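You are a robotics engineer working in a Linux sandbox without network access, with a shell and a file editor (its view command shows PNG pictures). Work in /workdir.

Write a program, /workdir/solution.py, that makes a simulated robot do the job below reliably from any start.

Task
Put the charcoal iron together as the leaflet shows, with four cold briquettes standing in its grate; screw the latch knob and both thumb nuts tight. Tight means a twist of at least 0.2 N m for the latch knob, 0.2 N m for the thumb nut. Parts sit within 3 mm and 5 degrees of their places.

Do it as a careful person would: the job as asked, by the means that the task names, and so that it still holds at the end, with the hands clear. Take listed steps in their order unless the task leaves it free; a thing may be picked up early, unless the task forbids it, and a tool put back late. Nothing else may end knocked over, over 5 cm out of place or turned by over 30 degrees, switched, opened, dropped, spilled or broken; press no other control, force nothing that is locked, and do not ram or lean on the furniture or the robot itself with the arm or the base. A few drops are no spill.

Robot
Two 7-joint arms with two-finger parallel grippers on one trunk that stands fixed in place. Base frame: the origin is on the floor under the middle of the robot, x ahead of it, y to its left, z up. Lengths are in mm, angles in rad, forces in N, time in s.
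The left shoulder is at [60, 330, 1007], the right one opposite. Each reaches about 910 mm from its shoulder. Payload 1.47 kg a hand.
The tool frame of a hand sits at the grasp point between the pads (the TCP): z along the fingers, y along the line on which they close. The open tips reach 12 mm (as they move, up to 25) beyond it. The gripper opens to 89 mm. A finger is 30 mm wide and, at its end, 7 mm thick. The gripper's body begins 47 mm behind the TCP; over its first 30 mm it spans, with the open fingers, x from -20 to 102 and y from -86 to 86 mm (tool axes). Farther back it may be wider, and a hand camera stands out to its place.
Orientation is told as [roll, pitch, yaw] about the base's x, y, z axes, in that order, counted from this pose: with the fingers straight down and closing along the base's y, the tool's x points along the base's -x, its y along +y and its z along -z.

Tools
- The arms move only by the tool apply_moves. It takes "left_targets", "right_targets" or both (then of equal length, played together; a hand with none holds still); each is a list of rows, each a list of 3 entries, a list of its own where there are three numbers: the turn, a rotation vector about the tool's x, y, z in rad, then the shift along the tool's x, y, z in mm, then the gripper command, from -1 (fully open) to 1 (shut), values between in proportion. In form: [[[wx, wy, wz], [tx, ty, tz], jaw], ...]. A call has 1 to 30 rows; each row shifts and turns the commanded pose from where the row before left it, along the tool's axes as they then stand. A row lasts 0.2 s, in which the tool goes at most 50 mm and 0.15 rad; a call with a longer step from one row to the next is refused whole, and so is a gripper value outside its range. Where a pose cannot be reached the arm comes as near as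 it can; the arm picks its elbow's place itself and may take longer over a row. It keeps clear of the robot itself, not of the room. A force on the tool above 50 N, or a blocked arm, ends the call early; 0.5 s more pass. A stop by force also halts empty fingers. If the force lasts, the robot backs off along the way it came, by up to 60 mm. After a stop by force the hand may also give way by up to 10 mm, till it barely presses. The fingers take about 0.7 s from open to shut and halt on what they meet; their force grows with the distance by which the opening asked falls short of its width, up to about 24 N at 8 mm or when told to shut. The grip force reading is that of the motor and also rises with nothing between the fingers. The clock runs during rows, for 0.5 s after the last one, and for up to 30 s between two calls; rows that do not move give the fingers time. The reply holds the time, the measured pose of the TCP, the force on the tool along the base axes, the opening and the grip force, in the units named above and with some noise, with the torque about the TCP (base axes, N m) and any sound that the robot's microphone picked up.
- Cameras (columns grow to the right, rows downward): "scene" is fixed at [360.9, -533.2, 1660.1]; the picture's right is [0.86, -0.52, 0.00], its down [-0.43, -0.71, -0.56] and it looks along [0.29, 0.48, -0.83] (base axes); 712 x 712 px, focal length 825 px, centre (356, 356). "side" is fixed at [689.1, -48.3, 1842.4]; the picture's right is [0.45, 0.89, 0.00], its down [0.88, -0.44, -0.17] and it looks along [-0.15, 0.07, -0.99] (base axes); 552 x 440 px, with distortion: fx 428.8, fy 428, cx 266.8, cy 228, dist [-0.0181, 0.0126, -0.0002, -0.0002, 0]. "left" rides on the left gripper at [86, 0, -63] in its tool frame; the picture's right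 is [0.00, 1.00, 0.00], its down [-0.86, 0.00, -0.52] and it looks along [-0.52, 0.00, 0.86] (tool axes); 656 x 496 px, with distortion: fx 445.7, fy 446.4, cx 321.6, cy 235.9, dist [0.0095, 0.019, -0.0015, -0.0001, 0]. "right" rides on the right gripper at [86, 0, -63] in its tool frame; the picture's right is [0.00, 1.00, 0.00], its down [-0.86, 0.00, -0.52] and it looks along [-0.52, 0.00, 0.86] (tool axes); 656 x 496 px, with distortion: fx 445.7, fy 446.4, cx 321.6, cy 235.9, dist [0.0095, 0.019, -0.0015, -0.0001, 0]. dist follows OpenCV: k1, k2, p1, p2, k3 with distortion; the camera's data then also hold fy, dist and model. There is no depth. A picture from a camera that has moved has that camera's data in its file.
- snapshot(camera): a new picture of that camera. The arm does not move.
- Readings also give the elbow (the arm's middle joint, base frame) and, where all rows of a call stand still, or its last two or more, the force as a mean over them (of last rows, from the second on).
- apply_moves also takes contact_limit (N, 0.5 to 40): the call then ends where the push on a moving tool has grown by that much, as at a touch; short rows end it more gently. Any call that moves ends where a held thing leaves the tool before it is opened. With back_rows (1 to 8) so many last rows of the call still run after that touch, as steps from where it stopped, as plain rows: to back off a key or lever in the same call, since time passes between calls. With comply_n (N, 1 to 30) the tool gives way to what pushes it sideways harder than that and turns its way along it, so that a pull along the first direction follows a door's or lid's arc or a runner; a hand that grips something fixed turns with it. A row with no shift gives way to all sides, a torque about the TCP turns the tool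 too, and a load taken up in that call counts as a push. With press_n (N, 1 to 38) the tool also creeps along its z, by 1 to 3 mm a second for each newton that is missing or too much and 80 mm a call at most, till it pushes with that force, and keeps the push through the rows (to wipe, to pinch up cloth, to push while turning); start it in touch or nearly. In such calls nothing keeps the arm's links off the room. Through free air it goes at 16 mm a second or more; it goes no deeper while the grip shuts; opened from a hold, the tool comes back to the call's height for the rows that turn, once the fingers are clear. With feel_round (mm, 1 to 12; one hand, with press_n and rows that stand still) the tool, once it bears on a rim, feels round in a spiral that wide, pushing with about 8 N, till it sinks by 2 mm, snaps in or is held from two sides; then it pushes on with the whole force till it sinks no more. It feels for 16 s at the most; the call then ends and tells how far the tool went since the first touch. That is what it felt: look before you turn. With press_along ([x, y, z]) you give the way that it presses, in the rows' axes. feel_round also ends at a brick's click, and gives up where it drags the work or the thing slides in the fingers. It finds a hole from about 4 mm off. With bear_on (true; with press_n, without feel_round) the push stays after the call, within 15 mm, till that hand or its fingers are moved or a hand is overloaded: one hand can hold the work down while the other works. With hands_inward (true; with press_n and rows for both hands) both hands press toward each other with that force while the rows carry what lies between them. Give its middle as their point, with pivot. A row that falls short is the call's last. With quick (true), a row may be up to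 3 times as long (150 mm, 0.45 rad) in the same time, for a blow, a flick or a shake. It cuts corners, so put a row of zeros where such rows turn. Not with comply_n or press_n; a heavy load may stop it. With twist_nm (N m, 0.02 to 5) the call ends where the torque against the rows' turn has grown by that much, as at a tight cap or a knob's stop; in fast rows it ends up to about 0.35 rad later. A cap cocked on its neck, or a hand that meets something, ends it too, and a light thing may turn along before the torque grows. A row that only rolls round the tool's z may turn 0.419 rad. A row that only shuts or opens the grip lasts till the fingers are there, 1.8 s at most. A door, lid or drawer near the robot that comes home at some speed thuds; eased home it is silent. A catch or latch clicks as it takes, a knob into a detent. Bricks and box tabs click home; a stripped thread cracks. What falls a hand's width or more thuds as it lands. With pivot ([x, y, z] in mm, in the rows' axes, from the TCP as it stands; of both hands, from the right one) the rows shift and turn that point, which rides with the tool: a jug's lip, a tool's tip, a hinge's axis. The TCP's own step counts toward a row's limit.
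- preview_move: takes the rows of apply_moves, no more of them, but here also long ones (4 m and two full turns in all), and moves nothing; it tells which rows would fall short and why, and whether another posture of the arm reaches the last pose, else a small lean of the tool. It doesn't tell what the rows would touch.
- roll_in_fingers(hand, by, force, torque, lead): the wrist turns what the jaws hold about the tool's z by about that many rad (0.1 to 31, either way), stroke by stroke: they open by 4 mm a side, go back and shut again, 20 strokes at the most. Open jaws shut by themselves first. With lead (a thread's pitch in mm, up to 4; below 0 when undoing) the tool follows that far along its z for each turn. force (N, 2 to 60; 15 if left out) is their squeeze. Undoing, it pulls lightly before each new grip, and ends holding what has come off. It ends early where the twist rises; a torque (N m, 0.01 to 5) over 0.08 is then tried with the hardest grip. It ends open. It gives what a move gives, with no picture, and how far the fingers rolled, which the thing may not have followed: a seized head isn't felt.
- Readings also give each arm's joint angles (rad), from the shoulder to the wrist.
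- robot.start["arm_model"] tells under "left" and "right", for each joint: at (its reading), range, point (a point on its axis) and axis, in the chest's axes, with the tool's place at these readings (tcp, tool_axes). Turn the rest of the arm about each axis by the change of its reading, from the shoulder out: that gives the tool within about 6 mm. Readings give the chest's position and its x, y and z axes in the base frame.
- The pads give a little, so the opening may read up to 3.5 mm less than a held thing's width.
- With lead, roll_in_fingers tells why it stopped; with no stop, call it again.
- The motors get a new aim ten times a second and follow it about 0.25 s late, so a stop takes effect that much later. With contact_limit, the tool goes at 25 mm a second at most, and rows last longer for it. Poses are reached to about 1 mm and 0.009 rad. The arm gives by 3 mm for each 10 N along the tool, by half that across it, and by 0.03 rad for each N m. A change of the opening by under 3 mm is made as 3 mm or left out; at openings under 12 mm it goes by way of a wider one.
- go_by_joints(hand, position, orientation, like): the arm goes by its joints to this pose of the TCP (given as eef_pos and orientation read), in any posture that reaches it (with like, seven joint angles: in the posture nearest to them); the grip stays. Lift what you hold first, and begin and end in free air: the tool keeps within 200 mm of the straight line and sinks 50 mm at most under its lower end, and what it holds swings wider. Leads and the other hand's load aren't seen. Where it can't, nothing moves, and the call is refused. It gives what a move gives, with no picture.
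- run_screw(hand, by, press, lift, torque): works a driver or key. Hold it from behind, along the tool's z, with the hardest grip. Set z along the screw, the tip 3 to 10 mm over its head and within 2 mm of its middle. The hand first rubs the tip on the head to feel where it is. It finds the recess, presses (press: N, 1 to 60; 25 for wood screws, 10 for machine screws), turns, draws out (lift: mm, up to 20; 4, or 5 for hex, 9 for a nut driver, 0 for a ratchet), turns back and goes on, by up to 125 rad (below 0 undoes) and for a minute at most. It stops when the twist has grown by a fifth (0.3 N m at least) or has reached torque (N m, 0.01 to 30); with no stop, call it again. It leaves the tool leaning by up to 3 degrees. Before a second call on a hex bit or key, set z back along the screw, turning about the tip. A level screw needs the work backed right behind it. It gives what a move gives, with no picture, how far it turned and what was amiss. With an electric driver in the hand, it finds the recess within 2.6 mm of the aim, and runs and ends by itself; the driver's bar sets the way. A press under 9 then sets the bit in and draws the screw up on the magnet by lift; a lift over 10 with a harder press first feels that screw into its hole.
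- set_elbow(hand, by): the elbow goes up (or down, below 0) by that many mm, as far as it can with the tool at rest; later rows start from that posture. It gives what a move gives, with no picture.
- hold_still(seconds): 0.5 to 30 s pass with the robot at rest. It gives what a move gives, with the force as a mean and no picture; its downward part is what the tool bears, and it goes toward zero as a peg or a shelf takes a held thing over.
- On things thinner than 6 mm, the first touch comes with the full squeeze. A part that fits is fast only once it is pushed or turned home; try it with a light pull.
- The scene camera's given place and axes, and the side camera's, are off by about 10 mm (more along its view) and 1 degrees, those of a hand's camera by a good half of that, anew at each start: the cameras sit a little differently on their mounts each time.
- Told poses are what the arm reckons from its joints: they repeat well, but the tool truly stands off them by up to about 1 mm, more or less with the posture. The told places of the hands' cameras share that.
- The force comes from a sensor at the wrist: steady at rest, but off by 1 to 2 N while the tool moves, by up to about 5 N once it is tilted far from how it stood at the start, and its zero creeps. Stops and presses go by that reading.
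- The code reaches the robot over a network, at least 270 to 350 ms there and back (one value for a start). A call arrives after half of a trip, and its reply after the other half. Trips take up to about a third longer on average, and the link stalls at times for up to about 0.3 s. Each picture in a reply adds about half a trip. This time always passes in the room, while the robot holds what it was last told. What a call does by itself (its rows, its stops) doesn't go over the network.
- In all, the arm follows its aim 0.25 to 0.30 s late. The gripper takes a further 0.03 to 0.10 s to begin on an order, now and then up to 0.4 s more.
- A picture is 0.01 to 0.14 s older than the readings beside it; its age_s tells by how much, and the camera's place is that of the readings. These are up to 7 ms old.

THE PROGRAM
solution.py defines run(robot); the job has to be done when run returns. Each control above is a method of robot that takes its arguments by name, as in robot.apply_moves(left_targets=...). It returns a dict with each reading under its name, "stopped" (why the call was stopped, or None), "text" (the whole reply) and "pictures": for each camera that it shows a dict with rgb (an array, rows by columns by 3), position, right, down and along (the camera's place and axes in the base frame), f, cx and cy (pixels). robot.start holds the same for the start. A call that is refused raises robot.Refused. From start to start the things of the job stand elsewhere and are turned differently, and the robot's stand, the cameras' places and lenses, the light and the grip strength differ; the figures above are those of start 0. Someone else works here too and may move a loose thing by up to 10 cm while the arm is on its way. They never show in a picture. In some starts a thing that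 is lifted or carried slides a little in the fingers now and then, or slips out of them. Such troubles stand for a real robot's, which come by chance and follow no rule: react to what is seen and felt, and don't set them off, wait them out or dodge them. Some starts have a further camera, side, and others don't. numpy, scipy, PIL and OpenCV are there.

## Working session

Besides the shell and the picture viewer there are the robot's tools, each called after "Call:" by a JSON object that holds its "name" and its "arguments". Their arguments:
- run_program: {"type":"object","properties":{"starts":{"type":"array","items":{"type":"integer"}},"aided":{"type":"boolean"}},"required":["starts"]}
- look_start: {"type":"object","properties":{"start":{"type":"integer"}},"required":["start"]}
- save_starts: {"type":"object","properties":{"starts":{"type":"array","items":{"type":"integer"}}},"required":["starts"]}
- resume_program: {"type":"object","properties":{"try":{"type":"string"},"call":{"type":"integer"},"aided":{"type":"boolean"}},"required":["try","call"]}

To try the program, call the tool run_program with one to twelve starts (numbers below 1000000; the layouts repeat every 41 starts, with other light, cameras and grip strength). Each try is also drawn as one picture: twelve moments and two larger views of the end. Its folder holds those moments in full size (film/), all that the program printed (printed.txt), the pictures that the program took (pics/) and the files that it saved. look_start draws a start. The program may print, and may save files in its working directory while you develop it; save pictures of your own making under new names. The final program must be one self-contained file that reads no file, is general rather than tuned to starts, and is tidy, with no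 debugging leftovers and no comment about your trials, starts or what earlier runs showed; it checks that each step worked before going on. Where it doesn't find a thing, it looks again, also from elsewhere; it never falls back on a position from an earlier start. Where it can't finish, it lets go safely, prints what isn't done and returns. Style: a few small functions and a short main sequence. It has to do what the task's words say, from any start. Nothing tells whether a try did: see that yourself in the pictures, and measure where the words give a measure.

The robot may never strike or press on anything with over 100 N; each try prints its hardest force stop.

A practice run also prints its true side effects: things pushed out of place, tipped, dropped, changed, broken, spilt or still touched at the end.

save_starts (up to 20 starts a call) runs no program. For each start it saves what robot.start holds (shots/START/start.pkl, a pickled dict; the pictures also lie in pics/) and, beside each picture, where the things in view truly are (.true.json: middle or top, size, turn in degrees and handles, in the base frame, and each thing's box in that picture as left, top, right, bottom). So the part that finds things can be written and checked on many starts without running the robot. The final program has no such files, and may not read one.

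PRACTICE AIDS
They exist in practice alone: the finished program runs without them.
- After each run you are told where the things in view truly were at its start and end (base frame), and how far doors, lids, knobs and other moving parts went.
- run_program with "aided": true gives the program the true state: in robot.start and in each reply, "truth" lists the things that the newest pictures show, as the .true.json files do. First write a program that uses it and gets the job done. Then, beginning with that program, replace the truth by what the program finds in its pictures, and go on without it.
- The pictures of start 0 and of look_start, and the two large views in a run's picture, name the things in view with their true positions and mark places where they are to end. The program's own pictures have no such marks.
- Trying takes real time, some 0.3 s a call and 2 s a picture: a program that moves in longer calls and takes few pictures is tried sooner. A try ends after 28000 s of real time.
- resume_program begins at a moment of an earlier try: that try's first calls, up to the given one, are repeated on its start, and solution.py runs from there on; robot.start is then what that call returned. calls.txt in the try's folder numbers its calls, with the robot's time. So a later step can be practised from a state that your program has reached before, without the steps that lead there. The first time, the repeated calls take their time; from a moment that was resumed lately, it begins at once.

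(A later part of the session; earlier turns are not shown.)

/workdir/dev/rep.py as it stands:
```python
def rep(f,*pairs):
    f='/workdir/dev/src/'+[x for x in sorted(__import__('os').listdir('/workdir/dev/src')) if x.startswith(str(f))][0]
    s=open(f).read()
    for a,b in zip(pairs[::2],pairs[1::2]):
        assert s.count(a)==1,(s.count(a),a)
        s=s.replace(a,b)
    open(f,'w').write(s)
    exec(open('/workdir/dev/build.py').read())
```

```bash
cd /workdir; cat dev/src/2_*.py; cat dev/src/3_*.py
```

```text
# ---------------------------------------------------------------- the parts and the hand

CAMERA = pose((86.7, -0.7, -62.8), np.radians((-24.42, -24.42, 87.53)))
TABLE, TABLE_FRONT, BOARD_THICKNESS = 740.0, -235.0, 12.0
RIM, LID_THICKNESS = 70.0, 3.0
NOSE_STUD, REAR_PIN, LID_STUDS, STUD_TOP = 89.0, -119.9, (-95.5, 34.5), 98.0
RINGS = (-74.2, -38.2, 33.8, 69.8)


def stud(x, radius, bottom, top):
    return lathe([(radius, bottom), (radius, top - 1), (radius - 1, top)], x)


def board_shape():
    pegs = [lathe([(4, 0), (4, 12)]) + (x, -118, 0) for x in (-125, -65)]
    rails = [box(x - 5, x + 5, 22, 68, 0, 9) for x in (242, 338)]
    return Shape([(WOOD, box(-430, 430, -160, 160, -BOARD_THICKNESS, 0))] + [(BROWN, rest) for rest in pegs + rails], spacing=8)


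def body_shape():
    stations = (-126.6, -50, 0, 50, 90, 123.7)
    widths = np.array((58.8, 62.8, 58.5, 44.1, 24.3, 1.9))
    width = CubicSpline(stations, widths)

    def wall(profile, side):
        return np.array([(x, side * (width(x) - inset), z) for x, z in profile for inset in (0, 5.55)])

    def block(*ends):
        return np.array([(x, side * width(x), z) for x in ends for side in (1, -1) for z in (8, RIM)])

    teeth = -99.5 + 16 * np.arange(11)
    profiles = [[(x - 8, 8), (x + 8, 8), (x - 8, 61), (x + 8, 61), (x - 2.25, RIM), (x + 2.25, RIM)] for x in teeth]
    profiles += [[(-114.1, 8), (-114.1, RIM), (-107.5, 8), (-107.5, 61)],
                 [(68.5, 8), (68.5, 61), (74.25, RIM), (90, RIM), (90, 8)], [(90, 8), (90, RIM), (106.5, 8), (106.5, RIM)]]
    brass = [prism(boat((-127.7, *stations[1:-1], 124.5), widths + 1), 0, 10), block(-126.6, -114.1),
             block(106.5, 123.7), stud(NOSE_STUD, 4, 8, 85), stud(REAR_PIN, 3, RIM, 80)]
    return Shape([(BRASS, solid) for solid in brass + [wall(p, side) for p in profiles for side in (1, -1)]])


def lid_shape():
    plate = prism(boat((-127.1, -50, 0, 50, 90, 127.6), (60.4, 64, 59.8, 45.9, 26.5, 1.4)), 0, LID_THICKNESS)
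    bead = prism(boat((-124.2, -50, 0, 50, 90, 121.4), (56.4, 60, 55.8, 41.9, 22.5, 0.3)), LID_THICKNESS, 3.3)
    solids = [(BRASS, plate), (BRASS, bead), (BRASS, lathe([(12, 3), (12, 16)], np.mean(LID_STUDS)))]
    for x in LID_STUDS:
        solids += [(BRASS, lathe([(8, 3), (8, 16)], x)), (STEEL, stud(x, 4, 16, STUD_TOP))]
    return Shape(solids, [(4.6, NOSE_STUD, 0, 3.4, 1), (3.8, REAR_PIN, 0, 3.4, 1)])


def grate_shape():
    plate = prism(boat((-93.4, -30, 20, 60, 93.5), (53.3, 55.6, 51.2, 40, 24.5)), 3, 8)
    solids = [plate, box(-13.7, 9.3, -5.7, 5.7, 8, 45.3)] + [lathe([(17, 8), (17, 13)], x) for x in RINGS]
    vents = [(4.9, -80.2 + 19 * k, side * (36 if k < 7 else 31), 8, 1) for k in range(8) for side in (1, -1)]
    return Shape([(DARK, solid) for solid in solids], vents + [(15.6, x, 0, 13, 1) for x in RINGS])


def bar_shape(colour, length, width, corner, height):
    return Shape([(colour, prism(rounded(length, width, corner), 0, height))],
                 [(4.55, x, 0, z, facing) for x in (-65, 65) for z, facing in ((0, -1), (height, 1))])


def turned_shape(sections, bore, *ends):
    return Shape([(colour, lathe(profile)) for colour, profile in sections],
                 [(bore, 0, 0, z, 1 if z else -1) for z in ends], spacing=2.5)


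SHAPES = {
    "board": board_shape(),
    "leaflet": Shape([(PAPER, moved(at(z=9.5) @ spun("x", -31), box(-210, 210, 0, 1, 0, 297)))], spacing=8),
    "body": body_shape(),
    "lid": lid_shape(),
    "grate": grate_shape(),
    "shield": bar_shape(STEEL, 160, 50, 18, 3),
    "handle": bar_shape(BROWN, 164, 28, 12, 22),
    "briquette": turned_shape([(DARK, [(12.6, 0), (13.6, 0.9), (14, 2), (14, 38), (13.6, 39.1), (12.6, 40)])], 3.5, 0, 40),
    "knob": turned_shape([(BRASS, [(8.6, 0), (8.6, 11.7), (4.7, 18)]),
                          (BROWN, [(4.7, 18), (13.8, 21), (13.8, 33), (4.7, 37)])], 4.2, 0),
    "pillar": turned_shape([(BRASS, [(9.9, 0), (9.9, 4.7), (7.8, 7.5)]), (BRASS, [(7.8, 37.5), (9.9, 40.3), (9.9, 45)]),
                            (BRASS, [(7.8, 7.5), (9.3, 15), (10, 22.5), (9.3, 30), (7.8, 37.5)])], 4.1, 0, 45),
    "nut": turned_shape([(BRASS, [(7, 0), (7, 4.5)]), (BRASS, [(13.5, 4.5), (13.5, 14)])], 3.8, 0, 14),
}


def tip(width):
    """How far the finger tips reach beyond the TCP."""
    return np.sqrt(55 ** 2 - (width / 2 - 8.5) ** 2) - 29.7


def finger_solids(width):
    out, back = 55 - 0.15 * width, -63 - 0.16 * width
    linkage = [(x, y, z) for x in (-12, 12) for y, z in ((3, -37), (18, -37), (out, back), (out, -85), (0, -85))]
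    solids = [box(-15.5, 15.5, 0, 7.5, -40, 0), box(-8, 8, 0, 14, -45, -12), np.array(linkage)]
    return [(solid + (0, width / 2, tip(width))) * (1, side, 1) for solid in solids for side in (1, -1)]


@lru_cache(None)
def fingers(width):
    return Shape([(DARK, solid) for solid in finger_solids(width)], spacing=50)


@lru_cache(None)
def hand_points(width):
    """Points all over the hand, its camera and the wrist, in the tool frame."""
    palm = np.r_[box(-24, 24, -50, 50, -50, -45), box(-37, 37, -50, 50, -150, -145)]
    camera = np.r_[moved(CAMERA, box(-13, 13, -9, 17, -30, -4)), box(30, 40, -10, 10, -128, -116)]
    solids = finger_solids(width) + [camera, box(-59, -30, -25, 25, -118, -81), palm, lathe([(42, -270), (42, -150)])]
    spacings = [3.5] * 4 + [6] * 4 + [8, 20]
    return np.concatenate([skin(*pair) for pair in zip(solids, spacings)]).astype(np.float32)


class Thing:
    """A part, or another thing on the table, and where it is taken to be."""

    def __init__(self, kind, place):
        self.kind, self.shape, self.pose = kind, SHAPES[kind], place
        self.loose, self.step, self.done = kind not in ("board", "leaflet", "body"), None, False
        self._drawn = None, None

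    def middle(self):
        return moved(self.pose, self.shape.middle)

    def tops(self):
        """The cells of a room that the thing covers, and its height in each."""
        if self._drawn[0] is not self.pose:
            cells = Room.cells(moved(self.pose, self.shape.corners))
            window = tuple(slice(axis.min(), axis.max() + 2) for axis in cells)
            x, y = np.mgrid[window]
            ground = moved(inv(self.pose), np.c_[x.ravel(), y.ravel(), 0 * x.ravel()] + Room.CORNER)
            eye = moved(inv(self.pose), self.middle() * (1, 1, 0) + (0, 0, 1e6))
            depths = [self.shape.entries(eye, part, 0).min(1) for part in np.array_split(ground, 20)]
            self._drawn = self.pose, (window, 1e6 * (1 - np.concatenate(depths).reshape(x.shape)))
        return self._drawn[1]


class Room:
    """How high the table and the things on it stand, millimetre by millimetre."""
    CORNER, SIZE = np.array([0, -900, 0]), (1300, 1800)

    def __init__(self, table, things):
        self.table = table
        self.heights = {0: np.full(self.SIZE, table, np.float32)}
        for thing in things:
            window, tops = thing.tops()
            self.heights[0][window] = np.maximum(self.heights[0][window], tops[:self.SIZE[0] - window[0].start])

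    @classmethod
    def cells(cls, points):
        return tuple(np.clip((points[..., k] - (cls.CORNER[k] - 0.5)).astype(np.int32), 0, cls.SIZE[k] - 2) for k in (0, 1))

    def height(self, points, margin=0):
        """The greatest height within a margin of each point."""
        if margin not in self.heights:
            disc = cv2.getStructuringElement(cv2.MORPH_ELLIPSE, (5, 5))
            self.heights[margin] = cv2.dilate(self.heights[0], disc, iterations=margin // 2)
        return self.heights[margin][self.cells(points)]

    def gaps(self, poses, points, margin):
        """For each pose, how far its points could sink before one comes within the margin of something."""
        gaps = []
        for some in np.array_split(np.asarray(poses, np.float32).reshape(-1, 4, 4), np.size(poses) // 3200 + 1):
            placed = points.astype(np.float32) @ some[:, :3, :3].transpose(0, 2, 1) + some[:, None, :3, 3]
            gaps.append((placed[..., 2] - self.height(placed, margin)).min(1))
        return np.concatenate(gaps)



# ---------------------------------------------------------------- fitting models to pictures

WOOD_HUE = 0.19, 0.31
VIEW_SPREAD = np.array([0.1, 0.1, 0.1, 4e-4, 4e-4, 4e-4])
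SIZE_SPREAD = 0.012
UNIT = 4096


def colour_maps(rgb, cast):
    """Contrast channels and each pixel's likeness to each material, in parts of UNIT; and the cast left on the wood."""
    smooth = cv2.GaussianBlur(rgb.astype(np.float32), (0, 0), 0.9)
    red, green, blue = np.log(smooth + 14).transpose(2, 0, 1)
    redness, yellowness = red - green - cast[0], green - blue - cast[1]
    dimness = np.percentile(green, 80) - green
    glare = ramp(smooth[..., 1], 232, 246) * ramp(redness, 0.06, 0.03)
    brass = np.maximum(ramp(yellowness - 0.9 * redness, 0.25, 0.4), 0.8 * glare)
    dark = ramp(dimness, 0.55, 0.9) * ramp(yellowness, 0.36, 0.22)
    brown = ramp(redness - 0.55 * yellowness, 0.06, 0.13) * ramp(redness, 0.13, 0.2)
    steel = ramp(yellowness, 0.14, 0.07) * ramp(redness, -0.08, -0.04) * (1 - dark)
    wood = ramp(yellowness, 0.17, 0.24) * (1 - brass) * (1 - brown) * (1 - dark)
    paper = ramp(dimness, 0.3, 0.1) * ramp(yellowness, 0.25, 0.18)
    contrast = np.dstack([(smooth.mean(2) / 255) ** 0.7, 1.5 * redness, 0.7 * yellowness])
    cast = [np.median(np.r_[hue[wood > 0.5] - usual, 0]) for hue, usual in zip((redness, yellowness), WOOD_HUE)]
    return (UNIT * contrast).astype(np.int16), (UNIT * np.stack([brass, dark, brown, steel, wood, paper])).astype(np.int16), cast


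def sample(image, pixels):
    pixels = np.ascontiguousarray(pixels, np.float32)
    return cv2.remap(image, pixels, None, cv2.INTER_LINEAR, borderMode=cv2.BORDER_REPLICATE) / np.float32(UNIT)


class View:
    """One picture of a hand camera."""

    def __init__(self, arm, picture):
        self.arm, self.joints, self.width = arm, arm.joints, arm.width
        self.focal = np.array([picture["f"], picture.get("fy", picture["f"])])
        self.centre = np.array([picture["cx"], picture["cy"]])
        lens = np.c_[np.r_[np.diag(self.focal), [[0, 0]]], [*self.centre, 1]]
        rgb = cv2.undistort(picture["rgb"], lens, np.array(picture.get("dist", np.zeros(5)), float))
        self.size = np.array(rgb.shape[1::-1])
        arm.cast = arm.cast or colour_maps(rgb, (0, 0))[2]
        self.contrast, self.materials, _ = colour_maps(rgb, arm.cast)
        self.told = frame([picture["right"], picture["down"], picture["along"]], picture["position"])
        self.update()

    def update(self):
        """Works the arm's present calibration into the poses of tool and camera."""
        self.tool = self.arm.correction(self.joints) @ self.told @ inv(CAMERA)
        self.pose = self.tool @ self.arm.camera()
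        self.fingers = fingers(round(self.width)), self.tool

    def project(self, local):
        return local[..., :2] / np.maximum(local[..., 2:], 1) * self.focal + self.centre

    def shows(self, points, screens):
        """Which points lie in the picture, clear of the fingers and of (shape, pose) screens."""
        local = moved(inv(self.pose), points)
        pixels = self.project(local)
        shown = (local[:, 2] > 45) & (pixels > 9).all(1) & (pixels < self.size - 9).all(1)
        eye = self.pose[:3, 3]
        depths = norm(points - eye, axis=1)
        rays = (points - eye) / depths[:, None]
        for shape, place in (self.fingers, *screens):
            toward = moved(place, shape.middle) - eye
            close = shown & ((rays @ toward) ** 2 > toward @ toward - (shape.radius + 2) ** 2)
            if close.any():
                back = inv(place)
                entries = shape.entries(moved(back, eye), moved(back, points[close]), 0.7).min(1)
                shown[close] = (1 - entries) * depths[close] < 2.5
        return shown

    def uncovered(self, screens):
        """The pixels that show neither the fingers nor one of the screens."""
        mask = np.pad(np.full(self.size[::-1] - 20, UNIT, np.int16), 10)
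        for shape, place in (self.fingers, *screens):
            for solid in shape.solids:
                points = moved(inv(self.pose) @ place, solid)
                if points[:, 2].max() > 45:
                    pixels = np.clip(self.project(points), -9000, 9000).astype(np.int32)
                    cv2.fillConvexPoly(mask, cv2.convexHull(pixels), 0)
        return cv2.erode(mask, np.ones((5, 5)))

    def strange_edges(self, screens):
        """How near each pixel is to an edge that belongs to none of the screens."""
        slopes = [cv2.Sobel(self.contrast, cv2.CV_32F, *order) / UNIT for order in ((1, 0), (0, 1))]
        edges = ramp(norm(slopes, axis=(0, 3)), 0.08, 0.4)
        for shape, place in screens:
            for pixel in self.project(self.contours(shape, place, screens)[1]):
                cv2.circle(edges, pixel.astype(int), 4, 0, -1)
        return UNIT * cv2.GaussianBlur(cv2.dilate(edges, np.ones((3, 3))), (0, 0), 2)

    def contours(self, shape, place, screens):
        """Visible edges, their points as the camera has them, outward normals and lengths in pixels."""
        local = inv(self.pose) @ place
        edges, outline = shape.seen_from(inv(local)[:3, 3])
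        shown = self.shows(moved(place, edges["point"]), screens)
        edges, outline = edges[shown], outline[shown]
        points = moved(local, edges["point"])
        pixels = self.project(points)
        along = self.project(points + 0.1 * edges["along"] @ local[:3, :3].T) - pixels
        outward = self.project(points + 0.1 * edges["faces"].sum(1) @ local[:3, :3].T) - pixels
        scale = norm(along, axis=1) + 1e-9
        normals = np.c_[-along[:, 1], along[:, 0]] / scale[:, None]
        normals *= np.where((normals * outward).sum(1) < 0, -1, 1)[:, None]
        return np.where(outline, edges["colour"], -1), points, normals, 10 * scale * edges["length"]

    def responses(self, colours, pixels, normals, blur):
        """For each edge at each of its pixels: the contrast across it, and how well the colours suit."""
        pixels, normals = pixels.astype(np.float32), normals[:, None].astype(np.float32)
        strength = norm(sample(self.contrast, pixels + blur * normals) - sample(self.contrast, pixels - blur * normals), axis=2)
        fitting = np.full_like(strength, 0.55)
        for colour in set(colours) - {-1}:
            inside, outside = (sample(self.materials[colour], (pixels + step * normals)[colours == colour]) for step in (-3, 3))
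            fitting[colours == colour] = (0.3 + 0.7 * inside) * (1 - 0.6 * outside)
        return strength, fitting

    def match(self, shape, place, screens, reach):
        """For each visible edge: its point, normal, offset to the edge found, weight and length."""
        colours, points, normals, lengths = self.contours(shape, place, screens)
        if not len(points):
            return points, normals, lengths, lengths, lengths
        lines = self.project(points)[:, None] + normals[:, None] * np.arange(-reach - 1, reach + 2)[:, None]
        strength, fitting = self.responses(colours, lines, normals, 1)
        before, here, after = strength[:, :-2], strength[:, 1:-1], strength[:, 2:]
        steps = np.arange(-reach, reach + 1)
        merit = (here >= np.maximum(before, after)) * here / (here + 0.08) * fitting[:, 1:-1]
        best = np.arange(len(points)), (merit * np.exp(-0.5 * (steps / reach) ** 2)).argmax(1)
        bend = np.minimum(before[best] + after[best] - 2 * here[best], -1e-6)
        offsets = steps[best[1]] + np.clip(0.5 * (before[best] - after[best]) / bend, -0.5, 0.5)
        weights = ramp(here[best], 0.015, 0.06) * (merit[best] > 0) * ramp(fitting[:, 1:-1][best], 0, 0.6)
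        return points, normals, offsets, weights, np.minimum(lengths, 12)

    def equations(self, shape, place, screens, reach, size_spread=0.0):
        """Normal equations of the edge offsets for a small move of the shape in the camera's frame.

        A shape whose size is in doubt may seem nearer or further than it is.
        """
        points, normals, offsets, weights, lengths = self.match(shape, place, screens, reach)
        outward = (normals * (self.project(points) - self.centre)).sum(1)
        slope = np.c_[normals * self.focal, -outward] / points[:, 2:]
        rows = np.c_[slope, np.cross(points, slope)]
        weights = weights * lengths / 25 / (1 + (offsets / (0.3 * reach)) ** 2) * min(1, 4 / reach)
        matrix = rows.T @ (rows * weights[:, None])
        nearer = size_spread * np.r_[moved(inv(self.pose) @ place, shape.middle), 0, 0, 0]
        trust = inv(np.eye(6) + matrix @ (np.diag(VIEW_SPREAD ** 2) + np.outer(nearer, nearer)))
        return trust @ matrix, trust @ rows.T @ (weights * offsets)


def adjoint(matrix):
    """Carries a small move, as shift and turn, out of a pose's own frame."""
    turn = matrix[:3, :3]
    return np.block([[turn, np.cross(matrix[:3, 3], turn.T).T], [np.zeros((3, 3)), turn]])


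def spreads(across, up, tilt, turn):
    """Standard deviations of a pose, from millimetres and degrees."""
    return np.r_[across, across, up, np.radians([tilt, tilt, turn])]


def fit(shape, place, views, screens, reaches, spread, axes=np.eye(4)):
    """The pose near a given one that suits the views best; the spread is told along the axes."""
    centre = at(*moved(place, shape.middle)) @ pose(turn=vector(axes)[3:])
    start = inv(centre) @ place
    change = np.zeros(6)
    for reach in reaches:
        matrix, side = np.diag(spread ** -2.0), -change / spread ** 2
        for view in views:
            lever = adjoint(inv(view.pose) @ centre @ at(*change[:3]))
            rows, offsets = view.equations(shape, place, screens, reach, SIZE_SPREAD)
            matrix, side = matrix + lever.T @ rows @ lever, side + lever.T @ offsets
        step = np.linalg.solve(matrix, side)
        change = np.r_[change[:3] + step[:3], vector(pose(turn=step[3:]) @ pose(turn=change[3:]))[3:]]
        place = centre @ pose(change[:3], change[3:]) @ start
    return place


def support(shape, place, views, screens, strictly=False):
    """The share of the shape's visible edges that the views bear out; strictly, that of its ends has to keep up."""
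    found, expected = np.zeros(2), np.array([40.0, 20.0])
    for view in views:
        points, normals, offsets, weights, lengths = view.match(shape, place, screens, 3)
        lengthwise = view.project(points + place[:3, 0] @ view.pose[:3, :3]) - view.project(points)
        lengths = np.c_[lengths, lengths * (lengthwise * normals).sum(1) ** 2 / (lengthwise ** 2).sum(1)]
        found += (weights * np.exp(-0.5 * (offsets / 1.1) ** 2)) @ lengths
        expected += lengths.sum(0)
    whole, ends = found / expected
    return min(whole, 1.3 * ends) if strictly else whole


def screens_for(things, *left_out):
    return [(thing.shape, thing.pose) for thing in things if thing not in left_out]


def set_calibrations(arms, calibrations, views):
    for arm, calibration in zip(arms, calibrations):
        arm.calibration = calibration
    for view in views:
        view.update()


def adjust(arms, things, views, reach):
    """One step of fitting the cameras' mounts, the joints' offsets and the poses of the things all together."""
    spread = np.r_[np.tile(np.r_[[5] * 3, [0.01] * 3, [0.004] * 6], len(arms)), np.tile(spreads(30, 30, 3, 10), len(things))]
    matrix, side = np.diag(spread ** -2.0), np.zeros(len(spread))
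    side[:12 * len(arms)] = -np.concatenate([arm.calibration for arm in arms]) / spread[:12 * len(arms)] ** 2
    for view, (k, thing) in itertools.product(views, enumerate(things)):
        rows, offsets = view.equations(thing.shape, thing.pose, screens_for(things, thing), reach)
        _, pivots, axes = (array[0] for array in view.arm.chain(view.joints))
        twists = np.c_[np.cross(pivots, axes), axes][:6].T
        lever = np.c_[-np.eye(6), -adjoint(inv(view.pose)) @ twists, adjoint(inv(view.pose) @ thing.pose)]
        used = np.r_[12 * arms.index(view.arm) + np.arange(12), 12 * len(arms) + 6 * k + np.arange(6)]
        matrix[np.ix_(used, used)] += lever.T @ rows @ lever
        side[used] += lever.T @ offsets
    steps = np.linalg.solve(matrix, side)
    set_calibrations(arms, steps[:12 * len(arms)].reshape(-1, 12) + [arm.calibration for arm in arms], views)
    for thing, step in zip(things, steps[12 * len(arms):].reshape(-1, 6)):
        thing.pose = thing.pose @ pose(step[:3], step[3:])


def calibrate(arms, things, views, reaches):
    """Adjusts at each reach until the points that the views look at come to rest."""
    for reach in reaches:
        for _ in range(10):
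            before = np.array([view.pose @ (0, 0, 300, 1) for view in views])
            adjust(arms, things, views, reach)
            if norm([view.pose @ (0, 0, 300, 1) for view in views] - before, axis=1).max() < reach / 25:
                break
```

```bash
cd /workdir; cat dev/src/6_*.py; cat dev/e1.py; cat dev/data.py
```

```text
# ---------------------------------------------------------------- planning grasps

GRIPS = {"grate": (11.4, -2.2, 33), "lid": (24, np.mean(LID_STUDS), 11), "shield": (50, 0, 1.5), "handle": (28, 0, 11),
         "briquette": (28, 0, 24), "knob": (28, 0, 27), "pillar": (20, 0, 27), "nut": (27, 0, 9)}
PLAY, LEAST_PLAY = 11, 7
Family = namedtuple("Family", "width tilt grasps costs")
Hop = namedtuple("Hop", "cost arm source width grasp target")
NO_HOP = Hop(np.inf, None, None, None, None, None)


def opening(kind):
    return round(GRIPS[kind][0] + PLAY)


@lru_cache(None)
def swept(width, play=PLAY):
    """Points of the open hand, and of the finger tips shut on a part of that width."""
    shut = hand_points(round(width))
    return np.r_[hand_points(round(width + play)), shut[shut[:, 2] > 18]]


def family(kind, pinch, width, tilt, depths, count=None):
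    """The best tool poses, in a part's frame, that are slid sideways and inward from a pinch, with a cost for a poor hold."""
    shape, rated = SHAPES[kind], []
    pad = np.mgrid[-12:13, :1, -28:-1].reshape(3, -1).T + (0, width / 2 - 1.3, tip(width))
    for side, depth in itertools.product(sorted(range(-56, 57, 7), key=abs), depths):
        grasp = pinch @ spun("y", tilt) @ at(side, 0, depth - tip(width))
        area = min((shape.gaps(moved(grasp, pad * (1, way, 1))).min(1) < 0).sum() for way in (1, -1))
        if area >= 20 and shape.gaps(moved(grasp, hand_points(round(width + PLAY)))).min() > 2.5:
            swinging = 3 * abs(grasp[1, 1]) if kind == "lid" else 0
            rated.append((3 * ramp(area, 130, 20) + abs(side) / 10 + swinging, grasp))
    rated = sorted(rated, key=lambda pair: pair[0])[:count]
    return Family(width, tilt, np.array([grasp for _, grasp in rated]), np.array([cost for cost, _ in rated]))


@lru_cache(None)
def usual_family(kind, yaw, tilt):
    width, x, z = GRIPS[kind]
    depths = 10, 7, 4.5, 2, 0.7, -0.5, -4
    return family(kind, at(x, 0, z) @ hand_pose(yaw), width, tilt, depths, 15 if kind in ROUND_PARTS else None)


def usual_families(kind):
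    """The grasps with which a part can be put in its seat, straight ones first."""
    tilts, yaws = [0, 15, -15, 30, -30], range(0, 360, 15 if kind == "lid" else 180)
    if kind in ROUND_PARTS:
        tilts, yaws = tilts + [45, -45, 52, 60, -60, 67, 75, -75, 90, -90, 105, -105, 120, -120, 135, -135], [0]
    return (usual_family(kind, yaw, tilt) for tilt in tilts for yaw in yaws)


def level_families(kind, place):
    """Grasps with level fingers across any side of a part, however it lies."""
    axes = alike(kind, place)[0][:3, :3].T
    for tilt, (x, y, z) in itertools.product((0, 20, -20), [*axes, *-axes]):
        pinch = inv(place) @ at(*moved(place, SHAPES[kind].middle)) @ hand_pose(np.degrees(np.arctan2(-x, y)))
        across = moved(inv(pinch), SHAPES[kind].corners)[:, 1]
        if abs(z) < 0.6 and np.ptp(across) < 70:
            yield family(kind, pinch @ at(y=across.min() + np.ptp(across) / 2), round(np.ptp(across)), tilt, range(-6, 18))


def alike(kind, place):
    """The poses that show a part just as this one does, and let about level fingers take it."""
    if kind not in ROUND_PARTS:
        return np.array([place, place @ spun("z", 180)][:1 + (kind in TWO_ENDED)])
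    if abs(place[2, 2]) > 0.99:
        return np.array([place @ spun("z", yaw) for yaw in range(0, 360, 15)])
    level = place @ spun("z", np.degrees(np.arctan2(place[2, 1], place[2, 0])))
    ends = [level, level @ upended(SHAPES[kind])][:1 + (kind in TWO_ENDED)]
    return np.array([end @ spun("z", yaw + roll) for end in ends for yaw in (0, 180) for roll in (0, 8, -8, 17, -17)])


def crowding(width, tools, room):
    """A cost for how near the hand comes to other things at each pose; inf where it can't get by them."""
    gaps = room.gaps(tools, swept(width, LEAST_PLAY), 0)
    costs, free = np.where(gaps < -0.3, np.inf, 4 * ramp(gaps, 2, 0)), gaps >= -0.3
    for play, margin, wanted, cost in ((LEAST_PLAY, 2, 1, 7), (PLAY, 2, 2.5, 6), (PLAY, 4, 0.5, 3), (PLAY, 8, 0.5, 1)):
        costs[free] += cost * ramp(room.gaps(tools[free], swept(width, play), margin), wanted, 0)
    return costs


def options(arms, kind, places, width, grasps, room):
    """The cost, by arm, place and grasp, of holding a part there."""
    tools = places[:, None] @ grasps
    costs = crowding(width, tools.reshape(-1, 4, 4), room).reshape(tools.shape[:2]) + 14 * np.abs(tools[..., 2, 1])
    free = np.isfinite(costs).any(1)
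    easiest, costs = tools[free, costs[free].argmin(1)], np.tile(costs, (len(arms), 1, 1))
    if free.any():
        heights = np.maximum(headroom(easiest, swept(width), room), 15 - room.gaps(places[free], SHAPES[kind].edges["point"], 20))
        for arm, cost in zip(arms, costs):
            cost[free] += arm.effort(easiest, heights + 5, room)[:, None] + arm.repetition(tools[free])
    return costs


def best_hop(arms, kind, place, targets, room, extra=0, anyhow=False):
    """The cheapest way for one arm to take a part from its place to one of the targets."""
    best, sources = NO_HOP, place[None] if anyhow else alike(kind, place)
    for width, tilt, grasps, holds in level_families(kind, place) if anyhow else usual_families(kind):
        if abs(tilt) / 12 + 1 >= best.cost:
            break
        taking = options(arms, kind, sources, width, grasps, room) if len(grasps) else np.inf
        if np.isfinite(taking).any():
            giving = options(arms, kind, targets, width, grasps, room) + np.reshape(extra, (-1, 1))
            total = taking + giving.min(1, keepdims=True) + holds + abs(tilt) / 12
            arm, source, grasp = np.unravel_index(total.argmin(), total.shape)
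            if total.min() < best.cost:
                target = targets[giving[arm, :, grasp].argmin()]
                best = Hop(total.min(), arms[arm], sources[source], width, grasps[grasp], target)
    return best


def free_spots(board, radius, room):
    """Roomy places on the board, apart from one another, the handiest first."""
    spots = moved(board, np.mgrid[-400:401:15, -135:136:15, :1].reshape(3, -1).T)
    bare = np.abs(room.heights[0] - board[2, 3]) < 4
    space = cv2.distanceTransform((room.heights[0] < board[2, 3] + 4).astype(np.uint8), cv2.DIST_L2, 3)[Room.cells(spots)]
    usable = (cv2.distanceTransform(bare.astype(np.uint8), cv2.DIST_L2, 3)[Room.cells(spots)] > radius) & (space > radius + 15)
    merit = np.minimum(space - radius, 55) - 0.1 * norm(spots[:, :2] - (430, 0), axis=1)
    spots = spots[usable][np.argsort(-merit[usable])]
    return [spots[k] for k in apart(spots, 70)[:10]]


def standing_at(spot):
    return np.array([at(*spot) @ spun("z", yaw) for yaw in range(0, 360, 15)])


def lying_at(spot, kind):
    return np.array([at(*spot + (0, 0, GRIPS[kind][0] / 2)) @ spun("z", yaw) @ spun("y", 90) @ at(*-SHAPES[kind].middle) @ spun("z", roll)
                     for yaw in range(0, 360, 30) for roll in (0, 180)])


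def detour(arms, part, seats, board, room):
    """A hop to a spot on the board from which the seat is easier to reach, with the cost of both."""
    kind, best = part.kind, NO_HOP
    spots = free_spots(board, part.shape.radius, room)
    for spot in spots:
        first = best_hop(arms, kind, part.pose, standing_at(spot), room)
        cost = first.cost + best_hop(arms, kind, first.target, seats, room).cost if first.arm else np.inf
        best = first._replace(cost=cost + 2) if cost + 2 < best.cost else best
        if best.cost < 18:
            break
    if best.arm or not spots or kind not in ROUND_PARTS:
        return best
    lying = np.concatenate([lying_at(spot, kind) for spot in spots[:4]])
    width, _, grasps, _ = usual_family(kind, 0, 60)
    onward = options(arms, kind, lying, width, grasps, room).min((0, 2)).reshape(-1, 2).min(1).repeat(2)
    return best_hop(arms, kind, part.pose, lying, room, onward + 20)


def escape(arms, part, board, room):
    """A hop that takes a part out of an awkward place to a free spot, tilted as it is."""
    foot = np.r_[part.middle()[:2], moved(part.pose, part.shape.corners)[:, 2].min()]
    targets = [at(*spot) @ spun("z", yaw) @ at(*-foot) @ part.pose
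               for spot in free_spots(board, part.shape.radius, room)[:3] for yaw in range(0, 360, 45)]
    return best_hop(arms, part.kind, part.pose, np.array(targets), room, 30, anyhow=True) if targets else NO_HOP


def drags(arms, part, room):
    """Ways to draw a flat part under the finger tips to where it can be gripped, as (cost, arm, tool, shift)."""
    (width, _, grasps, _), edges = usual_family(part.kind, 0, 0), part.shape.edges["point"]
    spots = moved(part.pose, part.shape.middle + np.mgrid[-50:51:25, -10:11:10, :1].reshape(3, -1).T)
    spots[:, 2] = Room(0, [part]).height(spots, 4) + tip(0)
    tools = np.array([at(*spot) @ hand_pose(yaw) for spot in spots for yaw in range(0, 360, 30)])
    tools = tools[room.gaps(tools, hand_points(0), 4) > 1]
    for far, bearing in itertools.product((45, 80, 120), range(0, 360, 30) if len(tools) else ()):
        way = np.array([at(*spun("z", bearing)[:3, 0] * gone) for gone in np.linspace(0, far, 8)])
        gaps, flat = room.gaps(way @ part.pose, edges, 0), at(*(way[-1] @ part.pose)[:3, 3]) @ spun("z", heading(part.pose))
        if gaps.min() < min(gaps[0], 0) - 2 or abs(room.height(flat[:3, 3]) - room.height(part.middle())) > 14:
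            continue
        flat = at(z=-room.gaps(flat, edges, 0)[0]) @ flat
        cost = options(arms, part.kind, alike(part.kind, flat), width, grasps, room).min() + far / 20
        cost += 30 * abs(part.pose[2, 1] * part.pose[:3, 0] @ way[-1, :3, 3] / far)
        free = tools[room.gaps(way[:, None] @ tools, hand_points(0), 4).reshape(8, -1).min(0) > 1] if cost < 60 else ()
        for arm in arms if len(free) else ():
            costs = arm.effort(free, headroom(free, hand_points(0), room), room) + arm.effort(way[-1] @ free, 50, room)
            costs += norm(free[:, :2, 3] - part.middle()[:2], axis=1) / 10 + arm.repetition(free)
            yield cost + costs.min(), arm, free[costs.argmin()], way[-1]


def stroke_window(arms, kind, tool, room):
    """The arm, the middle pose and the half angle for the longest free turns about the tool's axis."""
    tools = np.array([tool @ spun("z", yaw) for yaw in range(0, 360, 5)])
    free = room.gaps(tools, hand_points(opening(kind)), 4) > 1
    halves = 5 * (np.cumprod([np.roll(free, k) & np.roll(free, -k) for k in range(18)], 0).sum(0) - 1)
    rated = []
    for arm in arms:
        joints = arm.postures(tools, room)[0]
        reach = np.minimum(halves, np.degrees(arm.high[6] - np.abs(joints[:, 6])) - 15)
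        cost = arm.effort(tools, headroom(tools, swept(GRIPS[kind][0]), room), room) + np.where(reach < 20, np.inf, -reach / 10)
        cost += arm.repetition(tools)
        rated.append((cost.min(), arm, tools[cost.argmin()], reach[cost.argmin()]))
    cost, *window = min(rated, key=lambda option: option[0])
    if np.isinf(cost):
        raise Setback(f"there is no room to turn the {kind}")
    return window
"offline: whole/ends support of shield and handle in pick views and held views; true and shifted lengthwise"
from c1 import *
import re
def both(shape,place,views,screens):
    found,expected=np.zeros(2),np.array([40.,20.])
    for view in views:
        points,normals,offsets,weights,lengths=view.match(shape,place,screens,3)
        lw=view.project(points+place[:3,0]@view.pose[:3,:3])-view.project(points)
        lengths=np.c_[lengths,lengths*(lw*normals).sum(1)**2/(lw**2).sum(1)]
        found+=(weights*np.exp(-.5*(offsets/1.1)**2))@lengths;expected+=lengths.sum(0)
    return np.r_[found/expected,expected[1]]
out=[]
for run in sys.argv[1:]:
    L=open(f'/workdir/runs/{run}/log.txt').read().split('\n');want={};mode=None
    for i,l in enumerate(L):
        m=re.search(r'> pick (\w+)',l)
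        if m: mode='pick';kind=m[1]
        m=re.search(r'\. snap \w+ (\d+)',l)
        if m and mode and kind in('shield','handle','grate','lid'): want[int(m[1])]=('pick',kind);mode=None
        elif m and '> check_load' in L[i-1] and kind in('shield','handle','grate','lid'): want[int(m[1])]=('held',kind)
        elif m: mode=None
    for v in runviews(run,lambda d:d['k'] in want):
        mode,kind=want[v.k];sh=SHAPES[kind]
        if mode=='pick':
            t=[t for t in v.things if t.kind==kind][0];p=t.pose;sc=screens_for(v.things,t);sp=spreads(3,.4,.2,4)
        else: p=v.tool@inv(v.d['load'][1]);sc=[];sp=spreads(1,1,1,1)
        row=[]
        for dx in (0,25,-25,50,-50):
            q=fit(sh,p@at(dx),[v],sc,(12,8,5,3,3),sp);e=norm(moved(q,sh.middle)-tru(v,kind,moved(q,sh.middle))['centre']);row.append(np.r_[e,both(sh,q,[v],sc)])
        out.append((run,v.k,mode,kind,np.array(row)))
pickle.dump(out,open('/tmp/e1.pkl','wb'))
"offline survey data"
import pickle,cv2,sys,glob,numpy as np
sys.path.insert(0,'/workdir/dev')
from sol import *
class R:
    class Refused(Exception): pass
SETS={int(f.split('start')[1].split('/')[0]):f for f in sorted(glob.glob('/workdir/runs/01[78]_start*/survey.pkl'))}
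KIND={'fire grate':'grate','charcoal briquette':'briquette','iron lid':'lid','heat shield':'shield','handle pillar':'pillar','wooden handle':'handle','latch knob':'knob','thumb nut':'nut','charcoal iron':'body','iron parts board':'board','iron leaflet':'leaflet'}
def load(s):
    d=pickle.load(open(SETS[s],'rb'));r=R();r.start=d['start']
    arms={n:Arm(r,n) for n in('left','right')};views=[]
    for p in d['pics']:
        a=arms[p['name']];a.joints,a.width=p['joints'],p['width'];pic=dict(p['pic']);pic['rgb']=cv2.imdecode(pic['rgb'],1)
        v=View(a,pic);v.rgb=cv2.undistort(pic['rgb'],np.c_[np.r_[np.diag(v.focal),[[0,0]]],[*v.centre,1]],np.array(pic['dist'],float));v.truth=p['truth'];views.append(v)
    T=[]
    for tr in [v.truth for v in views[::-1]]+[d['start']['truth']]:
        for t in (tr if isinstance(tr,list) else tr['things']):
            if t['name'] in KIND and not any(o['name']==t['name'] and norm(np.subtract(o['centre'],t['centre']))<15 for o in T): T.append(t)
    for t in T: t['kind']=KIND[t['name']]
    return arms,views,T
def draw(v,things,scale=1,img=None,col=(255,0,255)):
    im=cv2.resize(v.rgb if img is None else img,None,fx=scale,fy=scale,interpolation=cv2.INTER_CUBIC)
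    for t in things:
        c,p,n,l=v.contours(t.shape,t.pose,[])
        for q in v.project(p): cv2.circle(im,tuple(np.round(((q+.5)*scale-.5)*16).astype(int).tolist()),int(8*max(1,scale/2)),col,-1,cv2.LINE_AA,4)
    return im
def true_pose(t):
    k=t['kind'];sh=SHAPES[k];c=np.array(t['centre'],float)
    if k=='board': return at(*c)@spun('z',t['yaw'])
    if k=='grate': return at(*c)@spun('z',t['yaw'])@at(0,0,-23)
    return at(*c)@spun('z',t['yaw'])@spun('x',t['tilt'])@at(*-sh.middle)
def big(T): return [Thing(t['kind'],true_pose(t)) for t in T if t['kind'] in('board','body','lid','grate','shield','handle')]
np.set_printoptions(precision=2,suppress=True,linewidth=200)
def loadcal(s):
    arms,views,T=load(s);c,th=pickle.load(open(f'/tmp/cal{s}.pkl','rb'))
    for a,x in zip(arms.values(),c): a.calibration=x
    for v in views: v.update()
    return arms,views,T,[Thing(*x) for x in th]
def crop(v,t,size=480,margin=12,others=()):
    px=v.project(moved(inv(v.pose)@t.pose,t.shape.corners));lo=px.min(0)-margin;hi=px.max(0)+margin
    sc=size/(hi-lo).max();M=np.array([[sc,0,-lo[0]*sc],[0,sc,-lo[1]*sc]])
    im=cv2.warpAffine(v.rgb,M,(size,size),flags=cv2.INTER_CUBIC);im=(255*(im/255.)**.7).astype(np.uint8)
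    c,p,n,l=v.contours(t.shape,t.pose,screens_for(others,t))
    for q in v.project(p): cv2.circle(im,tuple(np.round((q-lo)*sc*16).astype(int).tolist()),14,(255,0,255),-1,cv2.LINE_AA,4)
    return im
def best_views(t,views,th,n):
    return sorted(views,key=lambda v:-v.contours(t.shape,t.pose,screens_for(th,t))[3].sum())[:n]
def zoom(v,P,mm=60,size=480,things=(),all=None):
    l=moved(inv(v.pose),np.array(P,float));q=v.project(l);r=mm/2*v.focal[0]/l[2];lo=q-r;sc=size/(2*r)
    im=cv2.warpAffine(v.rgb,np.array([[sc,0,-lo[0]*sc],[0,sc,-lo[1]*sc]]),(size,size),flags=cv2.INTER_CUBIC);im=(255*(im/255.)**.7).astype(np.uint8)
    for t in things:
        c,p,n,l=v.contours(t.shape,t.pose,screens_for(things if all is None else all,t))
        for q in v.project(p): cv2.circle(im,tuple(np.round((q-lo)*sc*16).astype(int).tolist()),18,(255,0,255),-1,cv2.LINE_AA,4)
    return im
def loadall(s):
    arms,views,T=load(s);c,th=pickle.load(open(f'/tmp/all{s}.pkl','rb'))
    for a,x in zip(arms.values(),c): a.calibration=x
    for v in views: v.update()
    return arms,views,T,[Thing(*x) for x in th]
def runviews(run,want=lambda d:True):
    "views of a wrapped run, each with .d (its record), .things, .held"
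    D=pickle.load(open(f'/workdir/runs/{run}/views.pkl','rb'));r=R();r.start=D['start']
    files=sorted((f for f in glob.glob(f'/workdir/runs/{run}/pics/*.png') if not f.split('/')[-1].startswith('000')),key=lambda f:int(f.split('/')[-1].split('_')[0]))
    files=files[len(files)-len(D['views']):]
    for k,(d,f) in enumerate(zip(D['views'],files)):
        d['k']=k
        if not want(d): continue
        a=Arm(r,d['name']);a.joints,a.width,a.calibration,a.cast=d['joints'],d['width'],d['cal'],d['cast']
        pic=dict(d['pic'],rgb=cv2.imread(f)[...,::-1].copy());v=View(a,pic);v.d=d;v.k=k
        v.rgb=cv2.undistort(pic['rgb'],np.c_[np.r_[np.diag(v.focal),[[0,0]]],[*v.centre,1]],np.array(pic['dist'],float))
        v.things=[Thing(*x) for x in d['things']];yield v
def tru(v,kind,m):
    c=[t for t in v.d['truth'] if KIND.get(t['name'])==kind]
    return min(c,key=lambda t:norm(t['centre']-m)) if c else dict(centre=np.full(3,np.nan),tilt=np.nan,yaw=np.nan)

import re,os
def drops(*runs):
    "(run, call, kind, from) of the drops"
    for run in runs:
        if os.path.exists(f'/workdir/runs/{run}/views.pkl'):
            for l in open(f'/workdir/runs/{run}/log.txt'):
                m=re.match(r'\[(\d+) .*DROP (\w+) from \[(.*?)\]',l)
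                if m: yield run,int(m[1]),m[2],np.array(m[3].split(),float)
def drop_views(run,n,count=3):
    D=pickle.load(open(f'/workdir/runs/{run}/views.pkl','rb'));k0=min(k for k,d in enumerate(D['views']) if d['n']>n)
    return list(runviews(run,lambda d:k0<=d['k']<k0+count))
def fallen(views,kind):
    "truth of the part of that kind that is none of the known things"
    for v in views:
        for t in v.d['truth']:
            if KIND.get(t['name'])==kind and all(norm(x.middle()-t['centre'])>9 for x in v.things if x.kind==kind): yield t
```

```bash
cd /workdir; cat /tmp/c6a.txt /tmp/c6b.txt; cat dev/c6.py; cat dev/c1.py; grep -n "look_around\|complete\|found\|survey" runs/032_start127/log.txt | head -20
```

```text
039_start232 84s 0.67 0.70 16 [-0.6  0.8 -0.1]
039_start220 66s 0.77 0.75 16 [ 0.1 -0.1 -0.1]
039_start217 68s 0.67 0.73 16 [-0.2 -0.3  0.1]
039_start213 63s 0.79 0.78 16 [-0.2  0.  -0.9]
039_start208 66s 0.71 0.72 16 [ 0.   0.4 -0.5]
038_start180 65s 0.80 0.77 16 [-0.1  0.3 -0.5]
038_start174 69s 0.74 0.75 16 [-0.3 -0.3 -0.3]
038_start168 68s 0.78 0.75 16 [-0.2 -0.   0.2]
032_start139 70s 0.79 0.76 16 [ 0.1  0.2 -0. ]
032_start132 77s 0.62 0.67 16 [-0.4 -0.1 -0.5]
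032_start129 103s 0.71 0.75 16 [-0.3  0.2 -0.2]
032_start126 64s 0.70 0.72 16 [-0.1  0.2 -0.8]
039_start221 84s 0.77 0.77 16 [ 0.1 -0.  -0.3]
039_start219 66s 0.71 0.67 16 [ 0.4  0.4 -0.3]
039_start214 64s 0.65 0.66 16 [ 0.1 -0.7 -0.1]
039_start211 64s 0.74 0.72 16 [-0.5  0.5  0. ]
039_start207 66s 0.70 0.71 16 [-0.4 -0.7  0.2] nut 2.4 26~0
038_start177 66s 0.73 0.76 16 [-0.   0.1  0.1]
038_start170 70s 0.72 0.76 16 [-0.1  0.5  0.1]
038_start165 74s 0.67 0.69 16 [-0.4  0.2 -0.6]
032_start137 74s 0.73 0.66 16 [-0.4  1.2 -0.1]
032_start131 84s 0.80 0.76 16 [-0.3 -0.  -1.1]
032_start127 94s 0.76 0.77 15 [-0.1  0.1 -0.1] around[ 757.5 -446.1  749.2]{'briquette': 1} TOUR TOUR TOUR not found: briquette
"offline: whole survey on the saved views of wrapped runs"
from c1 import *
np.set_printoptions(precision=1)
for run in sys.argv[1:]:
    arms,views,T=surveyviews(run);t0=time.time()
    if len(views)<20: continue
    b=Bench.__new__(Bench);b.arms=list(arms.values());b.active=b.arms[0];b.things=[];b.table=TABLE;b.begun=False;notes=[]
    it=iter(views);b.look=lambda *a:[next(it)];b.tour=lambda *a:list(it) or notes.append('TOUR') or [];b.look_around=lambda p,*a:notes.append(f'around{p}{b.missing()}') or []
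    pb=b.place_board;Q=[]
    b.place_board=lambda v:Q.append(pb(v)) or Q[-1]
    try: b.survey()
    except Setback as e: notes.append(str(e))
    E=[]
    for t in b.things:
        if t.kind in('board','leaflet') or t.kind not in T: continue
        m=t.middle();o=min(T[t.kind],key=lambda x:norm(x['centre']-m));d=norm(o['centre']-m);E.append(m-o['centre'])
        if d>2.5 or abs(lean(t.pose)-o['tilt'])>4: notes.append(f"{t.kind} {d:.1f} {lean(t.pose):.0f}~{o['tilt']}")
    print(run,f'{time.time()-t0:.0f}s',*[f'{q:.2f}' for q in Q],len(b.things),np.median(E,0),*notes,flush=True)
"offline: survey calibration on the views of a wrapped run"
import sys,time
from data import *
import sol
def surveyviews(run):
    D=pickle.load(open(f'/workdir/runs/{run}/views.pkl','rb'));r=R();r.start=D['start']
    files=sorted((f for f in glob.glob(f'/workdir/runs/{run}/pics/*.png') if not f.split('/')[-1].startswith('000')),key=lambda f:int(f.split('/')[-1].split('_')[0]))
    files=files[len(files)-len(D['views']):]
    arms={n:Arm(r,n) for n in('left','right')};views=[]
    for d,f in zip(D['views'],files):
        if d['cal'].any(): break
        a=arms[d['name']];a.joints,a.width=d['joints'],d['width'];pic=dict(d['pic'],rgb=cv2.imread(f)[...,::-1].copy());v=View(a,pic);v.d=d
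        v.rgb=cv2.undistort(pic['rgb'],np.c_[np.r_[np.diag(v.focal),[[0,0]]],[*v.centre,1]],np.array(pic['dist'],float));views.append(v)
    T={}
    for v in views:
        for t in v.d['truth']: T.setdefault(KIND.get(t['name']),{})[tuple(t['centre'])]=t
    return arms,views,{k:list(x.values()) for k,x in T.items()}
def show(b,T,tag):
    out=[]
    for t in b.things:
        if t.kind in('body','lid','grate','shield','handle','board') and t.kind in T:
            m=t.pose[:3,3] if t.kind=='board' else t.middle();o=min(T[t.kind],key=lambda x:norm(x['centre']-m));out.append(f"{t.kind[:3]}{(m-o['centre']).round(1)}")
    print(' ',tag,*out,flush=True)
def survey(run,verbose=True):
    arms,views,T=surveyviews(run)
    b=Bench.__new__(Bench);b.arms=list(arms.values());b.active=b.arms[0];b.things=[];b.table=TABLE;b.begun=False
    it=iter(views);b.look=lambda *a:[next(it)];b.tour=lambda *a:list(it) if not a else print('  TOUR') or [];b.look_around=lambda p,*a:print('  around',p,b.missing()) or []
    c0=sol.calibrate
    def cal(arms,things,*a):
        if verbose: show(b,T,'before')
        c0(arms,things,*a)
        if verbose: show(b,T,'after ');print('   ',*[a.calibration*np.r_[1,1,1,[1000]*9] for a in arms])
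    sol.calibrate=cal
    try: b.survey()
    except Setback as e: print(e)
    sol.calibrate=c0
    show(b,T,'end   ')
    return b,views,T
if __name__=='__main__':
    np.set_printoptions(precision=1)
    for run in sys.argv[1:]:
        print(run);t0=time.time();survey(run);print(time.time()-t0)
1:[0 0s] > survey 
541:[483 877s]   . REFUSED go_by_joints it found no way there; nothing moved
543:[485 880s]   . REFUSED go_by_joints it found no way there; nothing moved
```

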